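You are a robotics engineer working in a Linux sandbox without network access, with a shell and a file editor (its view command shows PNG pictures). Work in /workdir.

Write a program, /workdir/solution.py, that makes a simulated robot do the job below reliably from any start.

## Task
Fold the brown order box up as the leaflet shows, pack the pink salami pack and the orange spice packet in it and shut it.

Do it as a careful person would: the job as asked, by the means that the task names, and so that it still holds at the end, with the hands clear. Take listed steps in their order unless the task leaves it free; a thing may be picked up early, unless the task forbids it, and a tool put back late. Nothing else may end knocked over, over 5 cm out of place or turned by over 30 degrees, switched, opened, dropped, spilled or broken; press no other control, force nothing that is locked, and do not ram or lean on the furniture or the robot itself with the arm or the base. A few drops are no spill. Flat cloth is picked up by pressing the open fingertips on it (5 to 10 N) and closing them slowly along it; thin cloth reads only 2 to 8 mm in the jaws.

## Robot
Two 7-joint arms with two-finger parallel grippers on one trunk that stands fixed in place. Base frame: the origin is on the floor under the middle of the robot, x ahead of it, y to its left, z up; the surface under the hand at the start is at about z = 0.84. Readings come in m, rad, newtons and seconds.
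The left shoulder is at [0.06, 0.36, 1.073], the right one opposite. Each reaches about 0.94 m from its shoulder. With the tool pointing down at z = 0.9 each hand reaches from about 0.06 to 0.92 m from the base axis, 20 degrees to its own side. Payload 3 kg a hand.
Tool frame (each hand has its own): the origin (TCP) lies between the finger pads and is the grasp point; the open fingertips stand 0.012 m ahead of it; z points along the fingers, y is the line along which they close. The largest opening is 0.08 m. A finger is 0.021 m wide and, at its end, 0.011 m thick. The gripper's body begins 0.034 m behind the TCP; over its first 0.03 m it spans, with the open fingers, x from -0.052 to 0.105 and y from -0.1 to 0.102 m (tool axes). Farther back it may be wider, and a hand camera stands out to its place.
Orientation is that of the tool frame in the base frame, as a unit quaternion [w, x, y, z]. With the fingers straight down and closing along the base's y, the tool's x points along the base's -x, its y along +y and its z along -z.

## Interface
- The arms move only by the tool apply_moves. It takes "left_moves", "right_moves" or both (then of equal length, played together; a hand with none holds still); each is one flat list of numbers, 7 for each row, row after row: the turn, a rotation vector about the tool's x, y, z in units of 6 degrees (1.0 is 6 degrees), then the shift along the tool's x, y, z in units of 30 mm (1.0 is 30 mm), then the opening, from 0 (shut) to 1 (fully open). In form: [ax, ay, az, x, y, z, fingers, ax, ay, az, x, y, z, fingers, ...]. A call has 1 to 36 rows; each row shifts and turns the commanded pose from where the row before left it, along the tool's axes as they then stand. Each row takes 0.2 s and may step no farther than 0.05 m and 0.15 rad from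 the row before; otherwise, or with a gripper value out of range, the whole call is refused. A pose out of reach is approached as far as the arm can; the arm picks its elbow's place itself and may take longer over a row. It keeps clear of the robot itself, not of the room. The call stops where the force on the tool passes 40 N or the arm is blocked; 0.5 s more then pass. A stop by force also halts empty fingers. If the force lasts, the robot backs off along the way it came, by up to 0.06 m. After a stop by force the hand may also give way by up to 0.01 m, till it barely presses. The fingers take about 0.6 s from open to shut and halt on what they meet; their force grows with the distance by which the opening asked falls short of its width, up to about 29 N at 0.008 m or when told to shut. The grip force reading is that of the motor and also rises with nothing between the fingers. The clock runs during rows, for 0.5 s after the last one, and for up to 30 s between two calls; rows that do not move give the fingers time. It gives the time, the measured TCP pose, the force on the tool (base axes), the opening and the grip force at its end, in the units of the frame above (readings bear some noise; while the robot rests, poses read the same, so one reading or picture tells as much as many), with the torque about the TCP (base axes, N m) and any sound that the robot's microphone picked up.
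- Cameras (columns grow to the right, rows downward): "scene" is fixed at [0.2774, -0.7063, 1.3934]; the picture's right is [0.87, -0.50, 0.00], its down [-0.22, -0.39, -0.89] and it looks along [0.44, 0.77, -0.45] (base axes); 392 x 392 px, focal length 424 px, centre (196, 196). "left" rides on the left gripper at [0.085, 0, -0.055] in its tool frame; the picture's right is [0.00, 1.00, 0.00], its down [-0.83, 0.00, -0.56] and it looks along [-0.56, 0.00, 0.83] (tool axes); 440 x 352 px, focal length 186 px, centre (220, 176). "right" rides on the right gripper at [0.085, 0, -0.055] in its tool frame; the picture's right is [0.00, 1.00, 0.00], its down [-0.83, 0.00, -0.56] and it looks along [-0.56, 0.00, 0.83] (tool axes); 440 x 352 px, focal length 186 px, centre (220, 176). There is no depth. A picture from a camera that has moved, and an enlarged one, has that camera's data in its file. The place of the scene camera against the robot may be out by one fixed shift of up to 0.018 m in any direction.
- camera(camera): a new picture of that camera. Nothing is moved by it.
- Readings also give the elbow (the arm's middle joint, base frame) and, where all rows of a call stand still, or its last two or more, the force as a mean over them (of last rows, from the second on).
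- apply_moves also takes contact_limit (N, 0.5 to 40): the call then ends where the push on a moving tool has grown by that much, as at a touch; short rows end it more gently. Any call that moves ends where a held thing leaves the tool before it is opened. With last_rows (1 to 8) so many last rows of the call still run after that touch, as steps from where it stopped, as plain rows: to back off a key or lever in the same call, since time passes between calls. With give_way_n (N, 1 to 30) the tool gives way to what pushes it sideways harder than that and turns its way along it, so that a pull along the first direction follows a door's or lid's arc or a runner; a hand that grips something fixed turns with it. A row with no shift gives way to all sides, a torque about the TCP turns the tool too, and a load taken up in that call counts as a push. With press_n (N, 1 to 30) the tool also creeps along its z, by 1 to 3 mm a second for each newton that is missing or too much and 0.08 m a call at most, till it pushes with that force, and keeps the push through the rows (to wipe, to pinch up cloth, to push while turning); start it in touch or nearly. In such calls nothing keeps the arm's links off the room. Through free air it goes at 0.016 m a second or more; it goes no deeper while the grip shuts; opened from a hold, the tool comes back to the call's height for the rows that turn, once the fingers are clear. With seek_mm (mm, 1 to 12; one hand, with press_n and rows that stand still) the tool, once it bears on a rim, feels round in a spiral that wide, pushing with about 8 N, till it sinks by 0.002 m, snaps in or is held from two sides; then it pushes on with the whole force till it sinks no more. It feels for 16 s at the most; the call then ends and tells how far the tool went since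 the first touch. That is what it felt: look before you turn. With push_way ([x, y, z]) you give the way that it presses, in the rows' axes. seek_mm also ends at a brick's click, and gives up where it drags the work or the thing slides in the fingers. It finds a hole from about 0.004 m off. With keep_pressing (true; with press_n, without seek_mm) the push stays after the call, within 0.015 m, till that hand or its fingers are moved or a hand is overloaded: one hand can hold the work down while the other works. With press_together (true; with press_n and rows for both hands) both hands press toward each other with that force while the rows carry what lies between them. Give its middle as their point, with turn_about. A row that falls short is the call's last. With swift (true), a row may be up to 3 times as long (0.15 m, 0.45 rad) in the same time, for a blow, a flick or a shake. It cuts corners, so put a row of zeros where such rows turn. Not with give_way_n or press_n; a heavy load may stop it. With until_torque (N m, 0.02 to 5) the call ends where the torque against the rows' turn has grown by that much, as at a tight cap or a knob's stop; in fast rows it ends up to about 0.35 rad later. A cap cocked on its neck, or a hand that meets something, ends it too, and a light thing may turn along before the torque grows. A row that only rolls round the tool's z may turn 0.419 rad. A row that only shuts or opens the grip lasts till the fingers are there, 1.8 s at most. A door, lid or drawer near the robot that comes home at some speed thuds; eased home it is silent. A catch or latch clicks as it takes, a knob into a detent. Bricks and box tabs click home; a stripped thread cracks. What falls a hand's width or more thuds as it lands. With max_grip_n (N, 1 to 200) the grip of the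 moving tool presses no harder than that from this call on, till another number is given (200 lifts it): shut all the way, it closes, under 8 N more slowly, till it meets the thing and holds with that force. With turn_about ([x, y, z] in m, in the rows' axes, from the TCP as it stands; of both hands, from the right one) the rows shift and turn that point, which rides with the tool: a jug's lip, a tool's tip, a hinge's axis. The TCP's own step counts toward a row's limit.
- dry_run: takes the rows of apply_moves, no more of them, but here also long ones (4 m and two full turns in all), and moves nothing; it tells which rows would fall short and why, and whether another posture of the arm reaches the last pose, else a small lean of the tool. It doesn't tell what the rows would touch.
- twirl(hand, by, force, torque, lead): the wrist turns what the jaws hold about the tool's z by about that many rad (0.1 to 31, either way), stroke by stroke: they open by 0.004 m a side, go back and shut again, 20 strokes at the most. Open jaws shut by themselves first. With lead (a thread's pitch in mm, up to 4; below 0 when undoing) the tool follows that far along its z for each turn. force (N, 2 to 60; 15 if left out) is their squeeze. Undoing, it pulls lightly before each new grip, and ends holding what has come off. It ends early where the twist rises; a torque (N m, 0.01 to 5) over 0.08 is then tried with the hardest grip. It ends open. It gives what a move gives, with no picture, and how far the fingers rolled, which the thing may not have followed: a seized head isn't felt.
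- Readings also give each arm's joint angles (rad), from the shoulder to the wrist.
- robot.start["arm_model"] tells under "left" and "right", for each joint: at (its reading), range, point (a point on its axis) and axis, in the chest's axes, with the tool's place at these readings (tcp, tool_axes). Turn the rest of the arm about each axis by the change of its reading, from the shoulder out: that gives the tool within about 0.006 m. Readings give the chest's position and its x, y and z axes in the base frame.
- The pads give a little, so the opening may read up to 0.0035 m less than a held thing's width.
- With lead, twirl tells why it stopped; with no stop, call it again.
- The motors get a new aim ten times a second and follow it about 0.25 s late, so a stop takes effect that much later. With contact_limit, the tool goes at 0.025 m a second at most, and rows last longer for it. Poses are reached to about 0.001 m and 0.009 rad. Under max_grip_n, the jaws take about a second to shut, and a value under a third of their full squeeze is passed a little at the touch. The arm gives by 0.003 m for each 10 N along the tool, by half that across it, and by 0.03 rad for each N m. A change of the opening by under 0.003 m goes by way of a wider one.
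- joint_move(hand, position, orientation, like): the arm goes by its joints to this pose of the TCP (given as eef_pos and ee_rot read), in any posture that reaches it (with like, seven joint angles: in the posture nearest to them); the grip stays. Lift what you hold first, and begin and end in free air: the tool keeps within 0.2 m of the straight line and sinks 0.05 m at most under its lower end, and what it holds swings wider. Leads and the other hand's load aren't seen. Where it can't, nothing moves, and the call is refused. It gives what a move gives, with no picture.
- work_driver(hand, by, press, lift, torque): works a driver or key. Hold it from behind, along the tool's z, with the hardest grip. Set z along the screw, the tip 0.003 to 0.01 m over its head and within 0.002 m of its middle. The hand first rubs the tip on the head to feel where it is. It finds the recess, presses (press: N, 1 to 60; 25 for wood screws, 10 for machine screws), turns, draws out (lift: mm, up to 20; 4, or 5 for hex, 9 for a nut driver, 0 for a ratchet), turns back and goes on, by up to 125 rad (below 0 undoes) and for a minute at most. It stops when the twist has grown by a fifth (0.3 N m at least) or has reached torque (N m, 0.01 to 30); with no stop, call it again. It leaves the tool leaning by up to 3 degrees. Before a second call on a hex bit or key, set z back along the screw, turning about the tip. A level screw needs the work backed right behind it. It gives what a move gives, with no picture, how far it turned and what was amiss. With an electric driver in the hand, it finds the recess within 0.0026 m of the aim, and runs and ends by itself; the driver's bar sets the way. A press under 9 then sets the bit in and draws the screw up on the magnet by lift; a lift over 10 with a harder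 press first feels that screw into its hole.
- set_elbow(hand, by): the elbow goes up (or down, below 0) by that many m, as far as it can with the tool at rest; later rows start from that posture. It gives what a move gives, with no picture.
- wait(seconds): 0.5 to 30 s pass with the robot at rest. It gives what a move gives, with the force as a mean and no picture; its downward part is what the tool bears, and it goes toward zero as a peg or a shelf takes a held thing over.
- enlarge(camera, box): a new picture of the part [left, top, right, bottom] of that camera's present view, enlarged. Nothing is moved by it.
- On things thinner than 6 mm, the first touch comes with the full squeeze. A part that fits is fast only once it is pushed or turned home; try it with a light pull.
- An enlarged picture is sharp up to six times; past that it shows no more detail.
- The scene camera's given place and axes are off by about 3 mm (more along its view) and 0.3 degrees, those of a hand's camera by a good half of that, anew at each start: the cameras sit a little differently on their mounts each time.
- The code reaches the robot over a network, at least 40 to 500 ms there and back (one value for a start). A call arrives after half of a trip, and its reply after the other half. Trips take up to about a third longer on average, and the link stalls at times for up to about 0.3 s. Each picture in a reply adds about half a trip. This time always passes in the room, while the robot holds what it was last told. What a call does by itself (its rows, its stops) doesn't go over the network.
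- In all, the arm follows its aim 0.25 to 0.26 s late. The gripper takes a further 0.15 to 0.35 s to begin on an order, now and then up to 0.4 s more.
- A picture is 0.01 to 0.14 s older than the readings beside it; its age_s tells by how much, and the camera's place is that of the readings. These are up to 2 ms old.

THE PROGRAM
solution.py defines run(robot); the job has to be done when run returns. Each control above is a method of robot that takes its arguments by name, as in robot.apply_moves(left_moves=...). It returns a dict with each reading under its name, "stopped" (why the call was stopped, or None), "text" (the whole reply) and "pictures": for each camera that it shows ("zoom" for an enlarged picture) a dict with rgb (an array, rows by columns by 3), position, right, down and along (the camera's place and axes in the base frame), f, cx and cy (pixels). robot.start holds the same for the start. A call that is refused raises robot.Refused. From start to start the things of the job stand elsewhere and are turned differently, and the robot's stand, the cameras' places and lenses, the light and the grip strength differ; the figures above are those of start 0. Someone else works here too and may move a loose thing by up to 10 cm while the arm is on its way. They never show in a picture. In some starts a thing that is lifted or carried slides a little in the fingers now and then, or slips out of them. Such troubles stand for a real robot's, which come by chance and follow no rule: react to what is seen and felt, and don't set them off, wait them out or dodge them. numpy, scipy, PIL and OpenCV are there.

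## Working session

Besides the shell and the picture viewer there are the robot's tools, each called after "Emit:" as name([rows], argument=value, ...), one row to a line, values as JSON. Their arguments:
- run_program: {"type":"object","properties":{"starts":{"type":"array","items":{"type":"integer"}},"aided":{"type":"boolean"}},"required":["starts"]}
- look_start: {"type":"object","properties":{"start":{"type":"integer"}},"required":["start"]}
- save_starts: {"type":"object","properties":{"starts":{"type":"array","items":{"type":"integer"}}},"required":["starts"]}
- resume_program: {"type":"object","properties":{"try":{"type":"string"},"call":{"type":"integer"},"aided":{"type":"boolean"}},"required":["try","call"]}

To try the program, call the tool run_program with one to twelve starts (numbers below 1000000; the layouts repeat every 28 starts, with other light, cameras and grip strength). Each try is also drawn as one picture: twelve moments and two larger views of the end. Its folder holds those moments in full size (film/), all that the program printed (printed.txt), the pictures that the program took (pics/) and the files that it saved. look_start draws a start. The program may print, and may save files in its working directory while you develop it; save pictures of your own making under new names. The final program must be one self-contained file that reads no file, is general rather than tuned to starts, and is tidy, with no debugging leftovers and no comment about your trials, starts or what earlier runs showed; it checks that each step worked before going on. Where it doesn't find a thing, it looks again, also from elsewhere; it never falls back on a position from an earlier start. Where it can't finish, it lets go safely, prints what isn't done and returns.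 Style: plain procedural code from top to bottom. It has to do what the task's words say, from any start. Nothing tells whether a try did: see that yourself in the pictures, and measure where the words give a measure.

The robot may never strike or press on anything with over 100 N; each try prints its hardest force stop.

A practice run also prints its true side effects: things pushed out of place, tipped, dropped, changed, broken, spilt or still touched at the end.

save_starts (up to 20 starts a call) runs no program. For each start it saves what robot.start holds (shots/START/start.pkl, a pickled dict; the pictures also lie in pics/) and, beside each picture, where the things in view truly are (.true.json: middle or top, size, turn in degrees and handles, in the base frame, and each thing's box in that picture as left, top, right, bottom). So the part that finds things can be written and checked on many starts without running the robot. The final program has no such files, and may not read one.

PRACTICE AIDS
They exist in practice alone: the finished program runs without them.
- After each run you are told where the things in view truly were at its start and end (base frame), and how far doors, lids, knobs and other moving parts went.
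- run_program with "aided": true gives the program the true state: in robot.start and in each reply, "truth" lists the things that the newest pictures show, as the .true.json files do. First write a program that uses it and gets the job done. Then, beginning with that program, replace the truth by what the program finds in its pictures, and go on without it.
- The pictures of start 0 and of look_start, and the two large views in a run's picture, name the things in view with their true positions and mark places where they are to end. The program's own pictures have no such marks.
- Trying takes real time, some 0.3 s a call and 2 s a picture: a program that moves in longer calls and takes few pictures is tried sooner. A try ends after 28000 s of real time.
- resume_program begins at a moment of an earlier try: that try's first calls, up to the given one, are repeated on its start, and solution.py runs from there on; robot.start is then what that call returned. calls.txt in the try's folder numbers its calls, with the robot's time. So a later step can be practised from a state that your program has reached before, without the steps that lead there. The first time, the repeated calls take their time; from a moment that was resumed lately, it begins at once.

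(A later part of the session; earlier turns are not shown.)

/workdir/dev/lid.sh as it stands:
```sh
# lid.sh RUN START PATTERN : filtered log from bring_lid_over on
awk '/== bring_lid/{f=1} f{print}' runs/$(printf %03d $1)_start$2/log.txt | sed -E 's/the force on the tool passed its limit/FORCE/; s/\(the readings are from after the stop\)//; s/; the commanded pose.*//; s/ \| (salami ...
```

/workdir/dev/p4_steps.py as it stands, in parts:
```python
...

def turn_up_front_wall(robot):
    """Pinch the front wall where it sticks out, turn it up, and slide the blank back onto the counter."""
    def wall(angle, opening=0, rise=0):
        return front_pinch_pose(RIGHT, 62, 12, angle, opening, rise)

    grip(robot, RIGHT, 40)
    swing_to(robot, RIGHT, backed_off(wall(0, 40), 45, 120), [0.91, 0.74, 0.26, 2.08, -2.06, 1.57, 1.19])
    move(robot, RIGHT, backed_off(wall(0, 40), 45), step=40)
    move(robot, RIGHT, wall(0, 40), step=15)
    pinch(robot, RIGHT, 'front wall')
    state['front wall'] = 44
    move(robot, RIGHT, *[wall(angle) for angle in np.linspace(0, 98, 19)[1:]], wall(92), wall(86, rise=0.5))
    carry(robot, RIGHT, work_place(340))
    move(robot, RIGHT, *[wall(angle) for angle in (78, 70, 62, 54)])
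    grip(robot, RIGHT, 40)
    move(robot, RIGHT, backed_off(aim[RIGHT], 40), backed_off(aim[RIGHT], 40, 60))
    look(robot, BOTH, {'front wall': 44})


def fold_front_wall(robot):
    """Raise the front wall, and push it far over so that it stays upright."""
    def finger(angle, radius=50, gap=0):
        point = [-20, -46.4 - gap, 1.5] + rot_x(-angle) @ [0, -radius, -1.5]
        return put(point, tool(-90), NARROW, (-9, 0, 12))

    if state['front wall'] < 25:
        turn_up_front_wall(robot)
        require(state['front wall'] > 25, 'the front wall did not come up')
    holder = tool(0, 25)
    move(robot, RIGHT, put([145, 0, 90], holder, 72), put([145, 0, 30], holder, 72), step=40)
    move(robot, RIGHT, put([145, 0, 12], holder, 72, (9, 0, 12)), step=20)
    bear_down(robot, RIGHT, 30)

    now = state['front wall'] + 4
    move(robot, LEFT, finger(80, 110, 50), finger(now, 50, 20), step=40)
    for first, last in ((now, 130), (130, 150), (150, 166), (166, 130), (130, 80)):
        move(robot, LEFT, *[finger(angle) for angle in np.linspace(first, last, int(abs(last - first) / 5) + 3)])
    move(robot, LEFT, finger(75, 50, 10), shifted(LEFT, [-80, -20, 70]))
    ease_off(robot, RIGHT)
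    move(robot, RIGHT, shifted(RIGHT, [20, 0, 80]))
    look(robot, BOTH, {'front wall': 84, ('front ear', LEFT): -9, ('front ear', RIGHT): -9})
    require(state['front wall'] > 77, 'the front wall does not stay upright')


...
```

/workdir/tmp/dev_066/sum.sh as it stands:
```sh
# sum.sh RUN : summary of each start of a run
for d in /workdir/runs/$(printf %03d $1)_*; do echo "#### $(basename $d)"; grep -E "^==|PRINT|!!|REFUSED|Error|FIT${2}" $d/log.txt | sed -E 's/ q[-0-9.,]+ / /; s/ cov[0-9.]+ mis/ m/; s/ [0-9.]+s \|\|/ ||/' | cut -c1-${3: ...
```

```bash
cd /workdir; for d in runs/067_* runs/066_*; do echo "## $(basename $d)"; grep -E "roll_side|click_home" $d/log.txt | sed -E 's/ q[-0-9.,]+ / /; s/ (L|TF|[LR]W|LFE|RFE)=[-0-9]+//g; s/roll_side:[0-9]+/r/; s/click_home:[0-9]+/c/; s/!!.*heard/HEARD/' | awk '{k++; a[k]=$0} /HEARD/{} END{for(i=1;i<=k;i++){ if (a[i] ~ / c / || (a[i+1] ~ / c / && a[i] ~ / r /)) print a[i]}}' | cut -c1-125 | grep -v "^$" ; done 2>/dev/null | head -130
```

```text
## 067_start10
 410 r R 83,-12,27.1 F-2,1,4 w14.7 | FW=86 BW=88 ROW=90 RWT=74 RIW=97 | box 1,-2,0
 412 c R 84,-11,26.9 F-1,-0,5 w13.9 | FW=86 BW=88 ROW=90 RWT=73 RIW=100 | box 1,-2,0
 414 c R 84,-11,24.5 F-0,-1,10 w14.0 | FW=86 BW=88 ROW=90 RWT=72 RIW=101 | box 1,-2,0
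 416 c R 84,-11,23.2 F2,-3,19 w14.0 | FW=86 BW=88 ROW=90 RWT=72 RIW=101 | box 1,-2,0
 418 c R 84,-11,21.9 F5,-6,29 w14.1 | FW=86 BW=88 ROW=90 RWT=72 RIW=101 | box 1,-2,0
 420 c R 83,-11,21.7 F5,-5,29 w14.2 | FW=86 BW=88 ROW=90 RWT=72 RIW=101 | box 1,-2,0
## 067_start11
 358 r R 84,-12,27.0 F-0,0,2 w8.7 | FW=83 BW=88 LBE=-1 ROW=90 RWT=70 RIW=110 | box -0,-1,-1
 360 c R 84,-12,27.0 F-1,1,1 w9.0 | FW=83 BW=88 LBE=-1 ROW=90 RWT=70 RIW=110 | box -0,-1,-1
 362 c R 84,-12,23.1 F2,-1,10 w9.5 | FW=83 BW=88 LBE=-1 ROW=90 RWT=82 RIW=99 | box -1,-1,-1 HEARD: click']
 366 c R 84,-12,23.9 F0,0,1 w24.3 | FW=83 BW=88 LBE=-1 RWT=82 RIW=98 | box -1,-1,-1
 489 r L -86,-12,25.6 F-3,-1,3 w8.8 | FW=88 BW=83 LOW=90 LWT=69 LIW=111 | box -1,-1,0
 491 c L -86,-12,25.6 F-3,-0,3 w8.9 | FW=88 BW=83 LOW=90 LWT=69 LIW=111 | box -1,-1,0
 493 c L -86,-11,18.1 F-2,-0,8 w9.5 | FW=88 BW=83 LOW=90 LWT=81 LIW=99 | box -1,-1,0 HEARD: click']
 497 c L -86,-12,18.8 F-1,0,1 w24.5 | FW=88 BW=83 LWT=81 LIW=98 | box -1,-2,0
## 067_start12
 380 r R 86,-11,27.2 F-2,-0,4 w8.7 | FW=83 BW=88 LBE=-1 ROW=90 RWT=70 RIW=110 | box 1,1,-0
 382 c R 86,-11,27.1 F-1,-0,4 w9.4 | FW=83 BW=88 LBE=-1 ROW=90 RWT=70 RIW=110 | box 1,1,-0
 384 c R 86,-11,22.5 F1,-1,9 w9.3 | FW=83 BW=89 LBE=-1 ROW=90 RWT=82 RIW=98 | box 1,1,-0 HEARD: click']
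 388 c R 86,-11,23.0 F-1,-0,1 w24.5 | FW=83 BW=88 LBE=-1 RWT=82 RIW=97 | box 1,1,-0
 515 r L -85,-12,27.6 F3,1,3 w8.7 | FW=88 BW=83 LOW=90 LWT=69 LIW=111 | box 0,-1,1
 517 c L -85,-12,27.6 F2,1,3 w9.2 | FW=88 BW=83 LOW=90 LWT=70 LIW=110 | box 0,-1,1
 519 c L -85,-11,18.4 F2,-1,7 w9.7 | FW=88 BW=83 LOW=90 LWT=83 LIW=98 | box 0,-1,1 HEARD: click']
 523 c L -85,-12,18.8 F-0,0,1 w24.5 | FW=88 BW=83 LWT=83 LIW=96 | box 0,-1,1
## 067_start15
 366 r R 84,-12,29.2 F-1,-1,6 w8.8 | FW=84 BW=88 ROW=90 RWT=70 RIW=110 | box -2,-0,0
 368 c R 84,-12,28.6 F-1,-1,5 w9.2 | FW=84 BW=88 ROW=90 RWT=76 RIW=105 | box -2,-0,0
 370 c R 83,-11,23.3 F-0,-0,9 w9.3 | FW=84 BW=88 ROW=90 RWT=82 RIW=98 | box -2,-0,0 HEARD: click']
 374 c R 83,-11,23.9 F-1,-0,1 w24.1 | FW=84 BW=88 RWT=82 RIW=97 | box -2,-1,0
## 067_start18
 382 r R 86,-11,28.9 F-2,-0,7 w8.5 | FW=87 BW=88 ROW=90 RWT=71 RIW=109 | box 1,3,-1
 384 c R 86,-10,28.5 F-2,1,6 w9.3 | FW=87 BW=88 ROW=90 RWT=75 RIW=105 | box 1,3,-1
 386 c R 86,-10,23.5 F-1,-0,9 w9.4 | FW=87 BW=89 ROW=90 RWT=82 RIW=98 | box 1,3,-1 HEARD: click']
 390 c R 86,-11,24.0 F-1,-0,0 w23.6 | FW=87 BW=88 RWT=83 RIW=97 | box 0,2,-1
 515 r L -82,-11,24.8 F-0,-1,3 w15.2 | FW=88 BW=84 LOW=90 LWT=74 LIW=96 RIW=86 | box -1,0,0
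 517 c L -83,-11,24.8 F-2,0,3 w14.7 | FW=88 BW=84 LOW=90 LWT=73 LIW=99 RIW=86 | box -1,0,0
 519 c L -83,-10,19.9 F-2,-1,9 w15.4 | FW=88 BW=84 LOW=90 LWT=73 LIW=99 RIW=86 | box -1,0,0
 521 c L -82,-10,18.1 F-3,-4,18 w15.7 | FW=88 BW=84 LOW=90 LWT=73 LIW=99 RIW=86 | box -1,0,0
 523 c L -83,-10,16.7 F-3,-7,29 w15.8 | FW=87 BW=84 LOW=90 LWT=73 LIW=99 RIW=86 | box -1,0,0
 525 c L -83,-10,16.2 F-3,-6,29 w15.7 | FW=87 BW=84 LOW=90 LWT=73 LIW=99 RIW=86 | box -1,0,0
## 067_start19
 459 r R 85,-11,26.4 F3,-0,2 w8.9 | FW=82 BW=88 ROW=90 RWT=69 RIW=111 | box -0,3,-1
 461 c R 84,-11,26.4 F3,-0,2 w9.0 | FW=82 BW=88 ROW=90 RWT=69 RIW=111 | box -0,3,-1
 463 c R 84,-10,22.9 F4,-1,9 w9.3 | FW=82 BW=88 ROW=90 RWT=80 RIW=101 | box -0,3,-1 HEARD: click']
 467 c R 84,-11,23.8 F1,0,1 w24.5 | FW=82 BW=88 RWT=80 RIW=99 | box -0,3,-1
 590 r L -85,-12,26.6 F2,-1,5 w8.6 | FW=88 BW=82 LOW=90 LWT=71 LIW=110 | box 1,1,0
 592 c L -85,-12,26.4 F2,-1,5 w9.3 | FW=87 BW=82 LOW=90 LWT=73 LIW=108 | box 1,1,0
 594 c L -85,-12,20.4 F2,-0,8 w9.4 | FW=87 BW=82 LOW=90 LWT=81 LIW=99 | box 1,1,0 HEARD: click']
 598 c L -85,-13,20.4 F0,0,-0 w24.6 | FW=87 BW=82 LWT=81 LIW=99 | box 0,-0,0
## 067_start20
 368 r R 85,-12,25.6 F-0,0,2 w8.9 | FW=84 BW=88 ROW=90 RWT=69 RIW=111 | box -0,1,-1
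 370 c R 85,-12,25.4 F-0,0,3 w9.1 | FW=84 BW=88 ROW=90 RWT=71 RIW=110 | box -0,1,-1
 372 c R 85,-12,23.2 F1,-1,10 w9.4 | FW=84 BW=88 ROW=90 RWT=80 RIW=100 | box -0,1,-1 HEARD: click']
 376 c R 85,-13,23.4 F-1,1,1 w24.4 | FW=84 BW=88 RWT=80 RIW=99 | box -0,1,-1
 499 r L -83,-12,27.8 F4,-3,5 w8.7 | FW=88 BW=84 LOW=90 LWT=69 LIW=111 | box 2,1,-1
 501 c L -83,-12,27.4 F4,-3,4 w9.5 | FW=88 BW=84 LOW=90 LWT=72 LIW=108 | box 2,1,-1
 503 c L -84,-11,23.0 F3,-3,9 w9.5 | FW=87 BW=84 LOW=90 LWT=81 LIW=99 | box 2,1,-1 HEARD: click']
 507 c L -84,-13,21.9 F1,1,1 w24.3 | FW=87 BW=84 LWT=81 LIW=99 | box 1,0,0
## 067_start24
 479 r R 86,-12,27.7 F2,1,4 w8.6 | FW=82 BW=89 ROW=90 RWT=70 RIW=110 | box 1,2,-0
 481 c R 85,-12,27.6 F2,1,3 w9.4 | FW=82 BW=89 ROW=90 RWT=70 RIW=110 | box 1,2,-0
 483 c R 85,-12,23.2 F4,0,9 w9.5 | FW=82 BW=89 ROW=90 RWT=80 RIW=100 | box 0,2,-0 HEARD: click']
 487 c R 86,-12,23.7 F0,0,1 w24.5 | FW=82 BW=89 RWT=81 RIW=98 | box 0,2,-0
 610 r L -85,-11,26.8 F-0,-1,5 w8.8 | FW=88 BW=82 LOW=90 LWT=70 LIW=110 | box 0,-1,-0
 612 c L -85,-11,26.6 F-0,-1,5 w9.3 | FW=88 BW=82 LOW=90 LWT=72 LIW=109 | box 0,-1,-0
 614 c L -85,-11,19.8 F0,-1,8 w9.6 | FW=88 BW=82 LOW=90 LWT=81 LIW=99 | box 0,-1,-0 HEARD: click']
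 618 c L -85,-11,19.9 F-0,0,-0 w24.2 | FW=88 BW=82 LWT=81 LIW=98 | box 0,-1,-0
## 067_start25
 472 r R 85,-10,28.6 F-0,2,5 w8.6 | FW=86 BW=89 LBE=-1 ROW=90 RWT=70 RIW=110 | box -0,2,-0
 474 c R 85,-10,28.4 F-0,1,5 w9.2 | FW=86 BW=89 LBE=-1 ROW=90 RWT=72 RIW=108 | box -0,2,-0
 476 c R 85,-10,23.4 F1,0,9 w9.4 | FW=86 BW=89 LBE=-1 ROW=90 RWT=82 RIW=98 | box -0,2,-0 HEARD: click']
 480 c R 85,-11,23.7 F-1,0,1 w24.6 | FW=86 BW=89 RWT=82 RIW=97 | box -0,2,-0
 603 r L -85,-11,27.8 F3,-1,5 w8.8 | FW=87 BW=84 LOW=90 LWT=70 LIW=111 RIW=86 | box 0,-0,-0
 605 c L -85,-11,27.7 F4,-2,4 w9.0 | FW=87 BW=84 LOW=90 LWT=71 LIW=109 RIW=86 | box 0,-0,-0
 607 c L -85,-10,20.6 F3,-1,8 w9.4 | FW=87 BW=84 LOW=90 LWT=82 LIW=99 RIW=86 | box 0,-0,-0 HEARD: click']
 611 c L -85,-11,20.5 F0,0,-0 w24.4 | FW=87 BW=84 LWT=81 LIW=98 RIW=86 | box 0,-0,1
## 067_start27
 394 r R 84,-11,27.2 F-3,1,4 w8.4 | FW=86 BW=87 ROW=90 RWT=70 RIW=110 | box -1,1,-1
 396 c R 84,-11,26.9 F-2,-1,4 w9.4 | FW=86 BW=87 ROW=90 RWT=73 RIW=107 | box -1,2,-1
 398 c R 84,-11,22.5 F-1,1,9 w9.7 | FW=86 BW=87 ROW=90 RWT=82 RIW=99 | box -1,2,-1 HEARD: click']
 402 c R 84,-12,23.2 F-1,-0,1 w24.8 | FW=86 BW=87 RWT=82 RIW=97 | box -1,1,-1
 525 r L -86,-11,26.8 F-2,-2,5 w8.3 | FW=87 BW=84 LOW=90 LWT=74 LIW=106 RIW=86 | box -1,0,-1
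 527 c L -86,-11,26.7 F-2,-1,3 w8.9 | FW=87 BW=84 LOW=90 LWT=75 LIW=106 RIW=86 | box -1,0,-1
 529 c L -86,-10,20.6 F-3,-1,8 w9.6 | FW=87 BW=84 LOW=90 LWT=82 LIW=98 RIW=86 | box -1,0,-1 HEARD: click']
 533 c L -86,-11,20.5 F-0,0,0 w24.3 | FW=87 BW=84 LWT=82 LIW=98 RIW=86 | box -1,-0,-1
## 067_start3
 394 r R 84,-12,28.8 F-2,1,6 w8.2 | FW=86 BW=88 LBE=-1 ROW=90 RWT=69 RIW=111 | box -1,1,-1
 396 c R 84,-12,28.4 F-3,2,5 w9.2 | FW=86 BW=88 LBE=-1 ROW=90 RWT=73 RIW=107 | box -1,1,-1
 398 c R 84,-12,22.6 F-1,0,9 w9.5 | FW=86 BW=88 LBE=-1 ROW=90 RWT=82 RIW=99 | box -1,1,-1 HEARD: click']
 402 c R 84,-13,23.0 F-0,-0,1 w24.4 | FW=85 BW=88 LBE=-1 RWT=82 RIW=98 | box -1,1,-1
 525 r L -85,-11,27.7 F-0,-1,5 w8.5 | FW=88 BW=84 LOW=90 LWT=68 LIW=112 | box 1,-1,0
 527 c L -85,-11,27.4 F0,-0,5 w9.0 | FW=88 BW=84 LOW=90 LWT=72 LIW=109 | box 1,-1,0
 529 c L -85,-11,18.2 F0,-1,7 w9.5 | FW=88 BW=84 LOW=90 LWT=82 LIW=98 | box 1,-1,0 HEARD: click']
 533 c L -85,-12,18.6 F0,0,1 w24.5 | FW=88 BW=84 LWT=82 LIW=97 | box 0,-1,0
## 067_start9
 352 r R 83,-11,26.8 F-1,2,3 w8.7 | FW=83 BW=87 LBE=-1 ROW=90 RWT=68 RIW=112 | box -2,2,-1
 354 c R 84,-11,26.8 F-1,1,2 w9.2 | FW=83 BW=87 LBE=-1 ROW=90 RWT=68 RIW=112 | box -2,1,-1
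 356 c R 83,-11,24.4 F1,-1,10 w9.7 | FW=83 BW=87 LBE=-1 ROW=90 RWT=80 RIW=100 | box -2,1,-1 HEARD: click']
 360 c R 84,-11,24.5 F-0,0,0 w24.8 | FW=83 BW=87 LBE=-1 RWT=80 RIW=99 | box -2,1,-1
 485 r L -85,-12,26.8 F-1,1,3 w8.6 | FW=88 BW=82 LOW=90 LWT=70 LIW=110 | box -0,-1,0
 487 c L -85,-12,26.7 F-1,1,3 w8.8 | FW=88 BW=82 LOW=90 LWT=70 LIW=110 | box -0,-1,0
 489 c L -85,-12,22.2 F-1,-1,9 w9.4 | FW=88 BW=82 LOW=90 LWT=82 LIW=99 | box -0,-1,0 HEARD: click']
 493 c L -85,-12,22.5 F-0,0,-0 w24.4 | FW=88 BW=82 LWT=81 LIW=98 | box -0,-1,0
## 066_start1
## 066_start10
## 066_start13
 518 r R 85,-12,28.5 F1,1,6 w8.5  | FW=86 BW=88 ROW=90 RWT=70 RIW=110 | box 0,1,-1
 520 c R 85,-12,27.7 F1,-1,5 w9.5  | FW=86 BW=88 ROW=90 RWT=76 RIW=104 | box 0,1,-1
 522 c R 85,-12,22.9 F2,-0,9 w9.6  | FW=85 BW=88 ROW=90 RWT=82 RIW=98 | box 0,1,-1 HEARD: click']
 526 c R 85,-12,23.6 F-0,0,1 w24.5  | FW=85 BW=88 RWT=83 RIW=97 | box 0,1,-1
 651 r L -84,-13,26.7 F1,1,4 w8.6  | FW=87 BW=84 LOW=90 LWT=69 LIW=111 RIW=86 | box 1,-2,-0
 653 c L -85,-13,26.3 F3,1,4 w9.3  | FW=88 BW=84 LOW=90 LWT=73 LIW=107 RIW=86 | box 1,-2,-0
 655 c L -85,-13,19.0 F1,0,7 w9.3  | FW=88 BW=84 LOW=90 LWT=82 LIW=98 RIW=86 | box 1,-2,-0 HEARD: click']
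 659 c L -85,-13,18.7 F0,-0,3 w24.2  | FW=88 BW=84 LWT=82 LIW=97 | box 1,-2,-0
## 066_start16
 352 r R 85,-10,27.7 F-4,1,3 w8.7  | FW=83 BW=88 ROW=90 RWT=68 RIW=112 | box -1,2,-0
 354 c R 85,-10,27.7 F-4,1,3 w8.9  | FW=83 BW=88 ROW=90 RWT=69 RIW=111 | box -0,2,-0
 356 c R 85,-10,22.7 F-0,-1,9 w9.7  | FW=83 BW=88 ROW=90 RWT=82 RIW=99 | box -0,2,-0 HEARD: click']
 360 c R 85,-10,23.7 F-0,0,1 w24.2  | FW=83 BW=88 RWT=82 RIW=97 | box -0,2,-0
 485 r L -84,-11,26.8 F3,1,4 w8.5  | FW=87 BW=83 LOW=90 LWT=69 LIW=111 | box 1,3,-0
 487 c L -84,-11,26.7 F3,1,4 w9.2  | FW=87 BW=83 LOW=90 LWT=70 LIW=111 | box 1,2,-0
 489 c L -84,-11,18.6 F2,-1,8 w9.6  | FW=87 BW=83 LOW=90 LWT=82 LIW=98 | box 1,2,-0 HEARD: click']
 493 c L -84,-12,18.8 F1,0,3 w24.6  | FW=87 BW=82 LWT=83 LIW=97 | box 1,2,-0
## 066_start17
 360 r R 84,-11,29.9 F-1,-0,7 w8.5  | FW=86 BW=88 LBE=-1 ROW=90 RWT=70 RIW=110 | box -1,0,0
 362 c R 84,-11,29.5 F-1,-1,7 w9.3  | FW=86 BW=88 LBE=-1 ROW=90 RWT=74 RIW=106 | box -1,0,0
 364 c R 84,-10,25.1 F0,-1,9 w9.5  | FW=86 BW=88 LBE=-1 ROW=90 RWT=82 RIW=99 | box -1,0,0 HEARD: click']
 368 c R 85,-11,24.4 F-1,-0,2 w24.2  | FW=86 BW=88 LBE=-1 RWT=82 RIW=98 | box -1,0,0
 491 r L -84,-11,28.1 F0,0,5 w9.0  | FW=87 BW=84 LOW=90 LWT=70 LIW=110 RIW=86 | box 1,-2,-0
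```

```bash
cd /workdir; for s in 19 24; do echo "### $s"; awk '/== build_right_side/{f=1} f{print} /PRINT/{if(f)exit}' runs/067_start$s/log.txt | sed -E 's/ q[-0-9.,]+ / /; s/ cov[0-9.]+ mis/ m/; s/ (L|TF|[LR]W|LFE|LBE)=[-0-9]+//g' | cut -c1-150 | tail -26; done; echo "### 27"; sh dev/lid.sh 67 27 . | sed -E 's/ q[-0-9.,]+ / /' | sed -n 14,34p
```

```text
### 19
 266 fold_back_ear:1025 R 132,23,36.4 F1,-0,-0 w64.8 | FW=88 BW=56 RFE=-9 RBE=88 RWT=1 | box 1,1,0
 268 fold_back_ear:1026 R 152,9,93.1 F-0,-0,-0 w64.8 | FW=88 BW=56 RFE=-9 RBE=82 RWT=1 | box 1,1,0
 270 fold_front_ear:1034 R 141,-72,37.3 F1,-0,-0 w48.3 | FW=88 BW=56 RFE=-9 RBE=82 RWT=1 | box 1,1,0
 272 fold_front_ear:1035 R 102,-22,33.5 F28,1,3 w42.5 | FW=93 BW=58 RFE=84 RBE=81 RWT=1 | box -33,7,10
 274 fold_front_ear:1036 R 130,-26,34.2 F1,1,0 w48.1 | FW=88 BW=59 RFE=70 RBE=81 RWT=1 | box -14,1,0
 276 fold_front_ear:1037 R 167,-20,68.8 F0,-0,0 w48.5 | FW=88 BW=59 RFE=45 RBE=81 RWT=1 | box -14,1,0
 278 go_near:570 R 178,20,349.1 F0,1,1 w79.9 | FW=88 BW=59 RFE=45 RBE=81 | box -13,0,0
 FIT11 r 582,210,-91.1 FW=87 BW=58 RFE=83 RBE=80 m0.16 1.5s || err -0.2,0.9,-0.1 LFE+18 RFE+38
 282 lift_side:1048 R 237,-25,60.6 F0,-0,2 w3.8 | FW=88 BW=59 RFE=45 RWT=1 | box 1,0,0
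 284 lift_side:1049 R 237,-25,8.1 F-0,0,1 w3.8 | FW=88 BW=59 RFE=45 RWT=1 | box 1,1,0
 286 lift_side:1050 R 236,-24,3.8 F1,-0,-0 w3.8 | FW=88 BW=59 RFE=45 RWT=1 | box 1,1,0
 288 lift_side:1050 R 238,-25,1.0 F0,1,0 w3.8 | FW=88 BW=59 RFE=45 RWT=1 | box 1,1,0
 290 lift_edge:840 R 228,-23,1.0 F3,0,-0 w2.7 | FW=88 BW=59 RFE=45 RWT=1 | box 1,1,0
 292 lift_edge:840 R 228,-24,1.3 F6,0,-0 w2.3 | FW=88 BW=59 RFE=45 | box 1,1,0
 294 lift_edge:843 R 226,-23,19.7 F5,0,1 w2.7 | FW=88 BW=59 RFE=45 RBE=81 ROW=3 RWT=6 RIW=6 | box 0,1,0
 296 lift_edge:843 R 218,-24,40.1 F5,0,1 w2.9 | FW=88 BW=59 RFE=45 RBE=81 ROW=5 RWT=14 RIW=14 | box 0,1,0
 298 lift_edge:843 R 203,-23,54.3 F3,-0,1 w3.2 | FW=88 BW=59 RFE=45 RBE=81 ROW=2 RWT=37 RIW=15 | box 0,1,0
 300 lift_side:1052 R 219,-23,32.9 F5,0,2 w2.6 | FW=88 BW=59 RFE=45 RBE=81 RWT=23 RIW=8 | box 0,1,0
 302 lift_side:1053 R 231,-25,32.0 F-1,0,1 w3.8 | FW=88 BW=59 RFE=45 RWT=15 RIW=3 | box 0,1,0
 304 raise_side:1061 R 176,-23,19.7 F-0,-0,0 w79.9 | FW=88 BW=59 RFE=45 RBE=81 RWT=15 RIW=3 | box 1,1,0
 306 raise_side:1063 R 65,-21,117.4 F-0,0,-1 w39.6 | FW=87 BW=59 RFE=45 RBE=81 | box 2,1,0
 308 raise_side:1065 R 27,-22,80.7 F0,-1,-0 w35.8 | FW=87 BW=59 RFE=45 RBE=81 | box 2,1,0
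 310 raise_side:1066 R 141,-22,105.8 F-0,0,0 w39.8 | FW=88 BW=59 RFE=45 RBE=81 RWT=18 | box 2,1,0
 312 go_near:570 R 174,19,349.2 F0,0,-1 w79.8 | FW=88 BW=59 RFE=45 RBE=81 | box 2,1,0
 FIT12 r 582,209,-91.4 FW=87 BW=58 RFE=85 RBE=80 ROW=-11 RWT=4 m0.13 1.7s || err -0.6,0.4,-0.4 LFE+9 ROW-11
PRINT build_right_side: the side wall did not come up
### 24
 284 fold_back_ear:1024 R 95,47,35.2 F-0,-1,-0 w63.5 | FW=88 BW=54 RFE=-11 RBE=157 RWT=1 | box 1,2,-0
 286 fold_back_ear:1025 R 131,26,35.1 F-0,-1,0 w63.5 | FW=88 BW=55 RFE=-11 RBE=90 RWT=1 | box 1,2,-0
 288 fold_back_ear:1026 R 151,12,92.6 F0,0,-0 w63.5 | FW=88 BW=55 RFE=-11 RBE=80 RWT=1 | box 1,2,-0
 290 fold_front_ear:1034 R 139,-72,36.5 F1,-1,0 w47.6 | FW=88 BW=55 RFE=-11 RBE=80 RWT=1 | box 1,2,-0
 292 fold_front_ear:1035 R 104,-21,33.8 F34,2,4 w42.1 | FW=93 BW=56 RFE=83 RBE=80 RWT=1 | box -30,9,11
 294 fold_front_ear:1036 R 129,-26,35.1 F0,-2,-0 w47.3 | FW=88 BW=57 RFE=76 RBE=80 RWT=1 | box -11,3,1
 296 fold_front_ear:1037 R 167,-22,69.6 F-0,-0,-0 w47.6 | FW=88 BW=57 RFE=45 RBE=80 RWT=1 | box -10,3,-0
 298 go_near:570 R 177,21,347.0 F0,-1,-1 w79.7 | FW=88 BW=57 RFE=45 RBE=80 | box -10,3,-0
 FIT13 r 581,240,-89.7 FW=87 BW=56 RFE=86 RBE=80 m0.16 1.6s || err -0.4,0.3,0.3 LFE+14 RFE+41
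 302 lift_side:1048 R 237,-24,60.1 F-1,1,-0 w3.0 | FW=87 BW=57 RFE=45 RWT=1 | box 1,0,-0
 304 lift_side:1049 R 237,-25,7.3 F-1,1,0 w3.0 | FW=87 BW=57 RFE=45 RWT=1 | box 1,0,-0
 306 lift_side:1050 R 237,-24,1.6 F-0,1,0 w3.0 | FW=87 BW=57 RFE=45 RWT=1 | box 1,0,-0
 308 lift_edge:840 R 228,-23,1.5 F3,0,-0 w2.2 | FW=87 BW=57 RFE=45 | box 1,0,-0
 310 lift_edge:840 R 227,-23,1.4 F6,0,0 w2.0 | FW=87 BW=57 RFE=45 | box 0,0,-0
 312 lift_edge:843 R 225,-23,20.7 F6,1,1 w2.3 | FW=87 BW=57 RFE=45 RBE=80 ROW=2 RWT=7 RIW=7 | box -0,0,-0
 314 lift_edge:843 R 217,-23,39.9 F4,0,2 w2.2 | FW=87 BW=57 RFE=45 RBE=80 ROW=4 RWT=15 RIW=15 | box -0,0,-0
 316 lift_edge:843 R 202,-23,54.1 F2,-0,2 w2.5 | FW=87 BW=57 RFE=45 RBE=80 RWT=38 RIW=16 | box -0,0,-0
 318 lift_side:1052 R 218,-23,34.2 F6,0,3 w2.1 | FW=87 BW=57 RFE=45 RBE=80 RWT=24 RIW=8 | box -0,0,-0
 320 lift_side:1053 R 230,-24,33.0 F-1,-0,0 w3.0 | FW=87 BW=57 RFE=45 RWT=15 RIW=3 | box 0,0,-0
 322 raise_side:1061 R 175,-23,20.7 F-0,0,1 w79.8 | FW=87 BW=57 RFE=45 RBE=80 RWT=15 RIW=3 | box 1,0,-0
 324 raise_side:1063 R 64,-22,118.0 F0,-1,0 w39.9 | FW=87 BW=57 RFE=45 RBE=80 | box 1,0,-0
 326 raise_side:1065 R 26,-22,79.2 F0,-0,0 w35.8 | FW=87 BW=57 RFE=45 RBE=80 | box 1,0,-0
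 328 raise_side:1066 R 140,-23,106.9 F0,0,-1 w39.7 | FW=87 BW=57 RFE=45 RBE=80 RWT=17 | box 1,0,-0
 330 go_near:570 R 177,20,348.4 F-1,-0,-0 w79.7 | FW=87 BW=57 RFE=45 RBE=80 | box 1,0,-0
 FIT14 r 580,240,-90.1 FW=87 BW=57 RFE=85 RBE=80 ROW=-7 RWT=32 m0.15 1.4s || err -0.9,0.5,-0.1 LFE+5 ROW-7
PRINT build_right_side: the side wall did not come up
### 27
 765 o:1415 L -23,-35,198.3 F0,-1,-2 w79.7 | FW=88 BW=84 L=27 TF=57 | box -2,-0,0
 767 ease_off:538 R 87,-7,63.5 F0,4,8 w55.9 | FW=88 BW=84 L=27 TF=57 | box -2,-0,0
 769 leave_wall_top:1393 R 154,-10,148.9 F0,-0,-0 w56.1 | FW=88 L=27 TF=57 | box -2,-1,0
 771 go_near:570 L -181,20,349.3 F-0,-0,0 w79.7 | FW=88 BW=84 L=27 TF=57 | box -2,-1,0
 774 go_near:570 R 177,21,349.6 F1,-0,-0 w80.1 | FW=88 BW=84 L=27 TF=57 | box -2,-1,0
 FIT30 lr 587,174,-91.0 FW=87 BW=86 L=25 TF=58 m0.23 || err 0.8,-1.8,-0.0 
== shut_lid call 777 t=1019.5 real 2546s
 778 hold_wall_top:1386 R 89,-3,81.4 F-0,0,-0 w56.2 | FW=88 BW=84 L=27 TF=57 | box -2,-1,0
 780 hold_wall_top:1387 R 88,-6,68.0 F0,1,-0 w56.2 | FW=88 BW=84 L=27 TF=57 | box -2,-1,0
 782 bear_down:532 R 87,-6,62.8 F1,-6,23 w56.0 | FW=88 BW=84 L=27 TF=57 | box -2,-1,0
 784 g:1436 L -18,21,170.3 F1,-0,0 w79.7 | FW=88 BW=84 L=27 TF=57 | box -2,-1,0
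 786 g:1437 L -22,13,94.3 F1,-3,2 w79.8 | FW=88 BW=84 L=52 TF=111 | box -2,-0,010 N']
 788 g:1439 L -21,6,71.2 F-1,-2,2 w79.8 | FW=88 BW=84 L=67 TF=107 | box -2,0,0
 790 sink_tuck:1452 L -22,4,71.2 F1,-1,1 w76.3 | FW=88 BW=83 L=67 TF=107 | box -2,1,0
 792 sink_tuck:1452 L -23,1,71.9 F-1,-1,1 w73.5 | FW=88 BW=83 L=66 TF=105 | box -2,1,0
 794 sink_tuck:1452 L -23,-1,71.6 F-1,-1,2 w69.6 | FW=88 BW=84 L=66 TF=106 | box -2,1,0
 796 sink_tuck:1452 L -23,-4,71.8 F1,0,3 w66.7 | FW=88 BW=88 L=62 TF=110 | box -2,1,0
 798 sink_tuck:1452 L -23,-6,74.7 F-0,-3,1 w62.1 | FW=88 BW=91 L=58 TF=114 | box -2,-0,0l
PRINT shut_lid: the left hand was stopped: stopped in row 1 (left hand): the held thing left the tool
 800 ease_off:538 L -23,-6,75.0 F-0,-3,1 w62.1 | FW=88 BW=91 L=58 TF=114 | box -2,1,0
 802 let_go:1486 L -23,-4,74.8 F-0,-1,1 w78.5 | FW=87 BW=90 L=56 TF=104 | box -2,1,0
```

```bash
cd /workdir; for s in 12 19 20 24 9; do echo "### $s"; sh dev/lid.sh 67 $s " g:| p:|sink|PRINT|FIT" | sed -E 's/ q[-0-9.,]+ / /; s/sink_tuck:[0-9]+/s/; s/ \| box.*//' | awk '/ g:/{f=1} f' | head -14; done; echo "### 27";  sh dev/lid.sh 67 27 " g:| p:|sink|PRINT|FIT" | sed -E 's/ q[-0-9.,]+ / /; s/sink_tuck:[0-9]+/s/; s/ \| box.*//' | tail -22
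```

```text
### 12
 776 g:1436 L -26,25,169.2 F0,0,0 w79.6 | FW=88 BW=83 L=30 TF=56
 778 g:1437 L -21,12,95.5 F-1,-2,3 w80.0 | FW=88 BW=83 L=54 TF=106
 780 g:1439 L -21,4,71.4 F-0,-1,1 w79.9 | FW=88 BW=83 L=70 TF=102
 782 s L -21,2,72.3 F0,-2,2 w76.3 | FW=88 BW=83 L=70 TF=101
 784 s L -21,-1,71.9 F-1,-3,2 w73.6 | FW=88 BW=83 L=70 TF=98
 786 s L -20,-4,72.6 F-0,-1,1 w70.0 | FW=88 BW=83 L=70 TF=97
 788 s L -21,-6,73.4 F-0,-0,3 w66.6 | FW=88 BW=84 L=68 TF=100
 790 s L -21,-8,74.5 F-1,0,4 w63.0 | FW=88 BW=88 L=63 TF=105
 792 s L -21,-18,72.2 F0,1,2 w80.1 | FW=84 BW=91 L=62 TF=101
 794 p:1458 L -21,-22,63.2 F0,4,4 w80.1 | FW=83 BW=91 L=81 TF=95
 796 p:1459 L -21,-22,57.4 F-0,-1,8 w80.0 | FW=83 BW=91 L=92 TF=88
 798 p:1461 L -22,-21,58.3 F-0,-2,13 w53.4 | FW=90 BW=91 L=92 TF=87
 800 p:1462 L -22,-23,63.0 F-1,0,0 w50.5 | FW=90 BW=91 L=92 TF=87
 802 p:1463 L -22,-27,122.2 F-0,-0,0 w50.5 | FW=90 BW=91 L=92 TF=87
### 19
 849 g:1436 L -22,17,165.9 F1,1,-0 w80.1 | FW=87 BW=82 L=33 TF=56
 851 g:1437 L -22,11,97.0 F-1,-2,1 w79.9 | FW=87 BW=82 L=52 TF=106
 853 g:1439 L -21,5,72.0 F-0,-2,1 w79.9 | FW=87 BW=82 L=68 TF=105
 855 s L -21,3,72.0 F1,-1,1 w76.7 | FW=87 BW=82 L=68 TF=104
 857 s L -21,-0,71.5 F-1,-1,0 w80.3 | FW=87 BW=82 L=69 TF=97
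 859 s L -21,-3,72.2 F-1,1,2 w70.3 | FW=87 BW=84 L=65 TF=103
 861 s L -22,-4,72.6 F1,1,3 w66.7 | FW=87 BW=87 L=62 TF=108
 863 s L -22,-7,73.5 F1,-2,2 w62.0 | FW=87 BW=91 L=59 TF=115
PRINT shut_lid: the left hand was stopped: stopped in row 1 (left hand): the held thing left the tool
 FIT33 lr 582,188,-88.7 FW=85 BW=92 L=30 TF=66 m0.22 || err 2.2,0.2,0.3 L-4
 890 g:1436 L -21,-3,150.8 F0,0,-0 w78.2 | FW=86 L=33 TF=65
 892 g:1437 L -21,12,97.5 F1,-2,2 w78.3 | FW=86 L=46 TF=116
 894 g:1439 L -21,5,73.1 F-0,-2,2 w78.3 | FW=86 L=64 TF=113
 896 s L -21,2,72.7 F-0,-2,1 w78.2 | FW=86 L=64 TF=109
### 20
 787 g:1436 L -22,24,171.1 F0,-0,1 w79.7 | FW=88 BW=84 L=29 TF=56
 789 g:1437 L -22,12,94.8 F-0,-2,1 w80.1 | FW=88 BW=83 L=53 TF=109
 791 g:1439 L -21,4,73.1 F-2,-2,1 w79.7 | FW=88 BW=83 L=67 TF=104
 793 s L -21,1,72.8 F1,-2,1 w77.0 | FW=88 BW=83 L=68 TF=101
 795 s L -22,-1,73.1 F-1,-2,1 w73.3 | FW=88 BW=83 L=67 TF=101
 797 s L -22,-4,73.0 F0,1,2 w69.8 | FW=88 BW=84 L=67 TF=100
 799 s L -22,-6,73.0 F-1,1,4 w66.8 | FW=88 BW=87 L=64 TF=104
 801 s L -22,-8,73.5 F-0,1,4 w63.0 | FW=88 BW=91 L=60 TF=109
 803 s L -23,-17,72.0 F0,0,1 w79.9 | FW=84 BW=91 L=61 TF=102
 805 p:1458 L -22,-21,63.4 F-1,3,6 w79.9 | FW=83 BW=91 L=80 TF=96
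 807 p:1459 L -22,-21,57.0 F-2,1,8 w79.9 | FW=83 BW=91 L=92 TF=88
 809 p:1461 L -22,-20,58.5 F-2,-1,12 w52.1 | FW=91 BW=89 L=94 TF=86
 811 p:1462 L -21,-22,61.3 F0,-0,-0 w49.7 | FW=91 BW=89 L=94 TF=86
 813 p:1463 L -22,-27,120.1 F-1,-1,-0 w49.7 | FW=91 BW=89 L=94 TF=86
### 24
 869 g:1436 L -21,16,165.6 F-0,1,-0 w79.8 | FW=88 BW=82 L=34 TF=56
 871 g:1437 L -22,10,96.5 F-0,-2,1 w79.8 | FW=88 BW=82 L=52 TF=105
 873 g:1439 L -22,5,71.9 F1,-2,-0 w79.8 | FW=88 BW=82 L=69 TF=105
 875 s L -22,2,71.5 F-0,-2,1 w76.4 | FW=88 BW=82 L=68 TF=104
 877 s L -22,0,72.2 F-1,-2,1 w73.6 | FW=88 BW=82 L=68 TF=102
 879 s L -22,-2,72.1 F-0,0,3 w70.3 | FW=88 BW=82 L=68 TF=102
 881 s L -22,-5,72.8 F2,-0,3 w66.2 | FW=88 BW=86 L=66 TF=104
 883 s L -22,-6,73.0 F-1,1,2 w63.3 | FW=88 BW=88 L=64 TF=108
 885 s L -22,-15,71.3 F1,2,1 w79.9 | FW=88 BW=90 L=63 TF=104
 887 p:1458 L -22,-21,63.0 F-2,3,6 w79.9 | FW=82 BW=91 L=80 TF=95
 889 p:1459 L -22,-21,57.4 F-2,-1,9 w79.6 | FW=82 BW=91 L=92 TF=88
 891 p:1461 L -21,-20,58.2 F-2,-3,13 w53.0 | FW=91 BW=90 L=93 TF=86
 893 p:1462 L -21,-21,61.3 F1,-1,0 w50.4 | FW=91 BW=90 L=93 TF=86
 895 p:1463 L -22,-26,121.0 F-0,1,-0 w50.4 | FW=91 BW=90 L=93 TF=86
### 9
 744 g:1436 L -21,18,166.8 F-1,0,0 w79.9 | FW=89 BW=82 L=34 TF=55
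 746 g:1437 L -22,11,96.0 F1,-2,2 w79.9 | FW=89 BW=82 L=54 TF=106
 748 g:1439 L -22,4,72.5 F-1,-2,2 w79.9 | FW=89 BW=82 L=70 TF=103
 750 s L -22,1,72.8 F0,-2,1 w76.2 | FW=89 BW=82 L=69 TF=101
 752 s L -22,-1,72.1 F-1,-2,1 w73.5 | FW=89 BW=82 L=70 TF=99
 754 s L -22,-4,72.9 F-1,-1,1 w69.7 | FW=89 BW=82 L=70 TF=98
 756 s L -22,-6,73.8 F-1,1,2 w66.7 | FW=89 BW=85 L=66 TF=102
 758 s L -22,-8,73.9 F-2,1,5 w62.7 | FW=89 BW=89 L=62 TF=107
 760 s L -22,-17,72.2 F-0,0,0 w79.8 | FW=84 BW=91 L=62 TF=102
 762 p:1458 L -22,-21,63.2 F-2,2,6 w79.8 | FW=82 BW=91 L=80 TF=96
 764 p:1459 L -22,-21,57.4 F-1,1,9 w80.0 | FW=82 BW=91 L=92 TF=88
 766 p:1461 L -21,-19,58.6 F-1,-1,13 w52.3 | FW=91 BW=90 L=94 TF=86
 768 p:1462 L -22,-23,61.7 F0,-1,0 w50.4 | FW=91 BW=89 L=94 TF=86
 770 p:1463 L -22,-28,121.5 F1,1,-0 w50.4 | FW=91 BW=89 L=94 TF=86
### 27
PRINT shut_lid: the left hand was stopped: stopped in row 1 (left hand): the held thing left the tool
 FIT31 lr 589,174,-90.8 FW=86 BW=92 L=30 TF=67 m0.25 || err 1.2,-1.8,0.2 L-3
 827 g:1436 L -20,-4,150.3 F-0,-0,1 w78.4 | FW=86 L=32 TF=66
 829 g:1437 L -27,15,96.2 F2,-3,2 w78.6 | FW=86 L=44 TF=120
 831 g:1439 L -26,5,72.1 F-1,-2,1 w78.5 | FW=86 L=61 TF=114
 833 s L -26,3,72.3 F-0,-2,1 w78.5 | FW=86 L=60 TF=111
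 835 s L -22,-1,71.7 F-0,-2,1 w72.8 | FW=86 L=58 TF=111
 837 s L -22,-3,72.5 F-0,-0,1 w69.5 | FW=86 L=56 TF=112
 839 s L -22,-6,72.3 F0,-2,0 w68.7 | FW=86 L=54 TF=115
 841 s L -23,-7,74.3 F1,-1,1 w60.7 | FW=86 L=56 TF=113
PRINT shut_lid: the left hand was stopped: stopped in row 1 (left hand): the held thing left the tool
 FIT32 lr 589,176,-90.5 FW=86 BW=92 L=30 TF=69 m0.25 || err 1.4,-1.9,0.5 L-3
 868 g:1436 L -21,-0,148.3 F0,0,-0 w78.6 | FW=86 L=32 TF=68
 870 g:1437 L -22,13,96.9 F-0,-2,1 w78.9 | FW=86 L=46 TF=118
 872 g:1439 L -22,6,72.6 F-0,-2,1 w78.8 | FW=86 L=62 TF=115
 874 s L -22,4,72.1 F1,-2,1 w78.7 | FW=86 L=62 TF=112
 876 s L -21,1,72.7 F-1,-2,1 w73.0 | FW=86 L=62 TF=111
 878 s L -23,-2,73.4 F1,-1,0 w68.9 | FW=86 L=61 TF=110
 880 s L -22,-4,73.1 F-1,-3,1 w65.5 | FW=86 L=57 TF=116
PRINT shut_lid: the left hand was stopped: stopped in row 1 (left hand): the held thing left the tool
PRINT Not done: shut lid
 FIT33 lr 589,175,-91.1 FW=87 BW=91 L=32 TF=68 m0.18 || err -0.1,-2.8,-0.1 
```

```bash
cd /workdir; awk '/== fold_front_wall/{f=1} /== build_right/{f=0} f' runs/067_start25/log.txt | grep -vE "let_go|ease_off|go_near" | sed -E 's/ cov[0-9.]+ mis/ m/; s/ (L|TF|[LR]W|LBE|RBE)=[-0-9]+//g; s/the force on the tool passed its limit/FORCE/; s/\(the readings.*//; s/fold_front_wall/ffw/; s/turn_up_front_wall/tu/' | cut -c1-200 | tail -36; awk '/== fold_front_wall/{f=1} /== build_right/{f=0} f' runs/067_start12/log.txt | grep -E "fold_front_wall:|bear" | sed -E 's/ (L|TF|[LR]W|LBE|RBE)=[-0-9]+//g;s/fold_front_wall/ffw/'| cut -c1-160
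```

```text
 230 tu:955 R 58,-72,33.5 F-1,1,5 w2.8 q0.3,0.5,0.5,2.0,-1.6,0.5,0.5 | FW=52 BW=66 | box -1,-1,0
 232 tu:956 R 58,-72,33.6 F-0,-0,0 w39.6 q0.3,0.5,0.5,2.0,-1.6,0.5,0.5 | FW=45 BW=66 | box -1,-1,0
 234 tu:957 R 66,-93,123.8 F-0,1,0 w39.6 q0.2,0.3,0.6,2.1,-1.3,0.4,0.3 | FW=45 BW=66 | box -1,-1,0
 FIT11 lr 578,181,-90.4 FW=47 BW=66 m0.12 3.0s || err -0.2,0.4,-0.4 
 243 ffw:971 R 147,2,30.9 F-0,0,-0 w71.6 q-0.1,0.6,0.7,2.0,-0.1,0.4,-1.0 | FW=45 BW=66 | box 1,0,0
 245 ffw:972 R 136,0,14.9 F1,-0,-1 w71.6 q-0.1,0.7,0.7,2.0,-0.1,0.4,-1.0 | FW=45 BW=66 | box 1,0,0
 247 bear_down:532 R 136,1,7.0 F3,-5,22 w71.3 q-0.1,0.7,0.7,2.0,-0.1,0.4,-1.0 | FW=45 BW=66 RWT=2 | box 0,0,0
 249 ffw:976 L -21,-109,40.1 F1,-0,0 w3.5 q0.1,0.0,0.3,2.6,-0.0,0.5,0.4 | FW=45 BW=66 RWT=2 | box 0,1,0
 251 ffw:978 L -20,-26,41.9 F0,-2,2 w3.5 q0.0,0.2,0.3,2.3,-0.1,0.6,0.4 | FW=125 BW=66 RFE=-9 RWT=2 | box 1,4,-1
 253 ffw:978 L -19,-15,34.6 F-1,-10,15 w3.5 q0.1,0.2,0.2,2.3,-0.1,0.6,0.4 | FW=138 BW=66 LFE=-2 RFE=-9 RWT=2 | box 1,7,-2
 255 ffw:978 L -19,-9,33.3 F-2,-1,6 w3.5 q0.1,0.3,0.2,2.3,-0.1,0.6,0.4 | FW=137 BW=66 LFE=-3 RFE=-4 RWT=1 | box 1,14,-5 !! ['stopped in row 6 (left hand): FORCE at 40 N 
 257 bear_down:532 R 135,4,7.1 F5,-7,27 w71.2 q-0.1,0.7,0.7,2.0,-0.1,0.4,-1.0 | FW=137 BW=66 LFE=-4 RFE=-4 RWT=2 | box 1,14,-5
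 259 ffw:978 L -20,-6,31.5 F1,-0,5 w3.6 q0.1,0.3,0.2,2.3,-0.1,0.6,0.4 | FW=138 BW=65 LFE=-5 RFE=-5 RWT=1 | box 1,19,-5 !! ['stopped in row 2 (left hand): FORCE at 40 N 
PRINT ffw: the left hand was stopped: stopped in row 2 (left hand): FORCE at 40 N 
 FIT12 lr 599,181,-96.0 FW=79 BW=64 m0.11 5.3s || err 0.3,1.3,0.0 
 280 ffw:971 R 144,2,29.9 F1,-0,0 w71.4 q-0.1,0.6,0.7,2.0,-0.1,0.4,-0.9 | FW=79 BW=65 LFE=-1 RFE=-1 RWT=1 | box 1,0,-0
 282 ffw:972 R 137,1,15.6 F-0,-0,0 w71.4 q-0.1,0.7,0.7,2.0,-0.2,0.4,-0.9 | FW=79 BW=65 LFE=-1 RFE=-1 RWT=1 | box 1,0,-0
 284 bear_down:532 R 135,1,7.0 F4,-6,21 w71.8 q-0.1,0.7,0.7,2.0,-0.2,0.3,-0.9 | FW=79 BW=65 LFE=-1 RFE=-1 RWT=2 | box 1,1,-0
 286 ffw:976 L -19,-86,51.7 F1,1,0 w3.0 q-0.1,0.1,0.4,2.5,-0.1,0.6,0.3 | FW=79 BW=65 LFE=-1 RFE=-1 RWT=2 | box 0,1,-0
 288 ffw:978 L -22,-22,42.5 F-0,-1,1 w3.0 q-0.1,0.3,0.3,2.2,-0.2,0.6,0.3 | FW=132 BW=65 LFE=-1 RFE=-11 RWT=2 | box 0,1,-0
 290 ffw:978 L -20,-15,35.0 F-2,-14,20 w3.4 q-0.0,0.3,0.3,2.2,-0.2,0.6,0.3 | FW=139 BW=65 LFE=-4 RFE=-11 RWT=2 | box 0,5,-1
 292 ffw:978 L -20,-8,31.8 F-1,-0,6 w3.0 q-0.1,0.3,0.4,2.2,-0.2,0.6,0.3 | FW=143 BW=65 LFE=-14 RFE=-14 RWT=1 | box -0,11,-2 !! ['stopped in row 6 (right hand): FORCE at 40 N 
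PRINT ffw: the left hand was stopped: stopped in row 6 (right hand): FORCE at 40 N 
 FIT13 lr 619,178,-101.6 FW=83 BW=63 m0.13 4.5s || err -0.2,1.0,0.4 LFE+3 RFE+5
 313 ffw:971 R 142,1,31.6 F-0,-1,-0 w71.6 q-0.1,0.6,0.7,2.0,-0.2,0.3,-0.7 | FW=82 BW=64 LFE=-3 RFE=-5 RWT=1 | box 1,0,-0
 315 ffw:972 R 138,1,15.1 F-1,-1,-0 w71.6 q-0.1,0.7,0.7,2.0,-0.2,0.3,-0.7 | FW=82 BW=64 LFE=-3 RFE=-5 RWT=1 | box 1,0,-0
 317 bear_down:532 R 138,1,7.0 F6,-4,22 w71.4 q-0.1,0.7,0.7,2.0,-0.2,0.3,-0.7 | FW=82 BW=64 LFE=-3 RFE=-5 RWT=2 | box 1,0,-0
 319 ffw:976 L -20,-80,51.4 F-0,1,1 w4.8 q-0.3,0.2,0.5,2.4,-0.1,0.6,0.2 | FW=82 BW=64 LFE=-3 RFE=-5 RWT=2 | box 1,1,-0
 321 ffw:978 L -20,-25,41.8 F-0,-2,1 w4.8 q-0.2,0.3,0.5,2.2,-0.2,0.7,0.3 | FW=129 BW=64 LFE=-3 RFE=-5 RWT=2 | box 0,1,-0
 323 ffw:978 L -20,-14,33.5 F-0,-6,12 w4.9 q-0.2,0.4,0.5,2.1,-0.3,0.7,0.3 | FW=143 BW=64 LFE=-11 RFE=-11 RWT=2 | box 0,3,-0
 325 ffw:978 L -19,-8,28.2 F-2,-15,27 w5.2 q-0.2,0.4,0.5,2.1,-0.3,0.7,0.3 | FW=150 BW=64 LFE=-27 RFE=-27 RWT=2 | box 0,5,-1
 327 ffw:978 L -20,-26,41.7 F-0,-2,1 w5.1 q-0.2,0.3,0.5,2.2,-0.2,0.7,0.3 | FW=125 BW=64 LFE=-13 RFE=-13 RWT=2 | box 0,5,-1
 329 ffw:978 L -20,-67,50.4 F-0,-1,0 w5.1 q-0.2,0.2,0.5,2.3,-0.2,0.6,0.2 | FW=86 BW=64 LFE=-13 RFE=-13 RWT=2 | box 0,5,-1
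 331 ffw:979 L -100,-86,120.3 F-0,-0,0 w5.1 q-0.3,-0.0,0.5,2.4,0.0,0.8,-0.1 | FW=86 BW=64 LFE=-13 RFE=-13 RWT=2 | box 0,5,-1
 335 ffw:981 R 159,0,84.9 F-0,1,0 w71.5 q-0.2,0.5,0.8,2.1,-0.1,0.4,-0.8 | FW=86 LFE=-13 RFE=-13 RWT=1 | box 2,1,-0
 FIT14 lr 619,177,-102.5 FW=87 BW=63 LFE=-9 RFE=-13 m0.16 3.0s || err -0.7,0.9,-0.5 LFE+4
 231 ffw:971 R 145,-0,28.5 F-1,-1,-0 w71.4 q-0.1,0.7,0.8,2.0,-0.1,0.4,-1.0 | FW=45 BW=65 | box -0,0,-1
 233 ffw:972 R 137,0,15.0 F0,0,0 w71.4 q-0.1,0.7,0.7,2.0,-0.1,0.4,-1.0 | FW=45 BW=65 | box -0,0,-1
 235 bear_down:532 R 137,0,6.6 F4,-6,22 w71.5 q-0.1,0.7,0.7,2.0,-0.1,0.4,-1.0 | FW=45 BW=65 RWT=2 | box -0,0,-1
 237 ffw:976 L -17,-113,40.3 F-0,0,0 w3.4 q-0.0,-0.0,0.4,2.6,0.0,0.5,0.4 | FW=45 BW=65 RWT=2 | box -0,0,-1
 239 ffw:978 L -21,-22,41.5 F-0,-1,2 w3.4 q-0.1,0.2,0.4,2.3,-0.1,0.6,0.4 | FW=128 BW=65 RWT=2 | box -0,5,-2
 241 ffw:978 L -20,-15,31.6 F-2,-9,11 w2.9 q-0.1,0.2,0.3,2.3,-0.1,0.6,0.4 | FW=142 BW=65 LFE=-8 RFE=-8 RWT=2 | box 0,6,-2
 243 ffw:978 L -20,-9,26.6 F-2,-15,26 w2.9 q-0.0,0.3,0.3,2.3,-0.2,0.6,0.4 | FW=149 BW=65 LFE=-24 RFE=-24 RWT=2 | box 0,8,-3
 245 ffw:978 L -21,-25,39.7 F1,-1,1 w3.2 q-0.1,0.2,0.3,2.3,-0.1,0.6,0.4 | FW=124 BW=65 LFE=-12 RFE=-12 RWT=2 | box 0,8,-3
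 247 ffw:978 L -20,-65,49.7 F0,0,1 w3.2 q-0.1,0.1,0.4,2.5,-0.1,0.6,0.4 | FW=83 BW=65 LFE=-12 RFE=-12 RWT=2 | box 0,8,-3
 249 ffw:979 L -101,-85,120.8 F-0,-0,-0 w3.2 q-0.1,-0.2,0.3,2.6,0.1,0.8,0.1 | FW=83 BW=65 LFE=-12 RFE=-12 RWT=2 | box 0,8,-3
 253 ffw:981 R 158,2,86.2 F-0,0,0 w71.6 q-0.2,0.5,0.8,2.0,-0.0,0.5,-1.0 | FW=83 LFE=-12 RFE=-12 RWT=1 | box 1,6,-3
```

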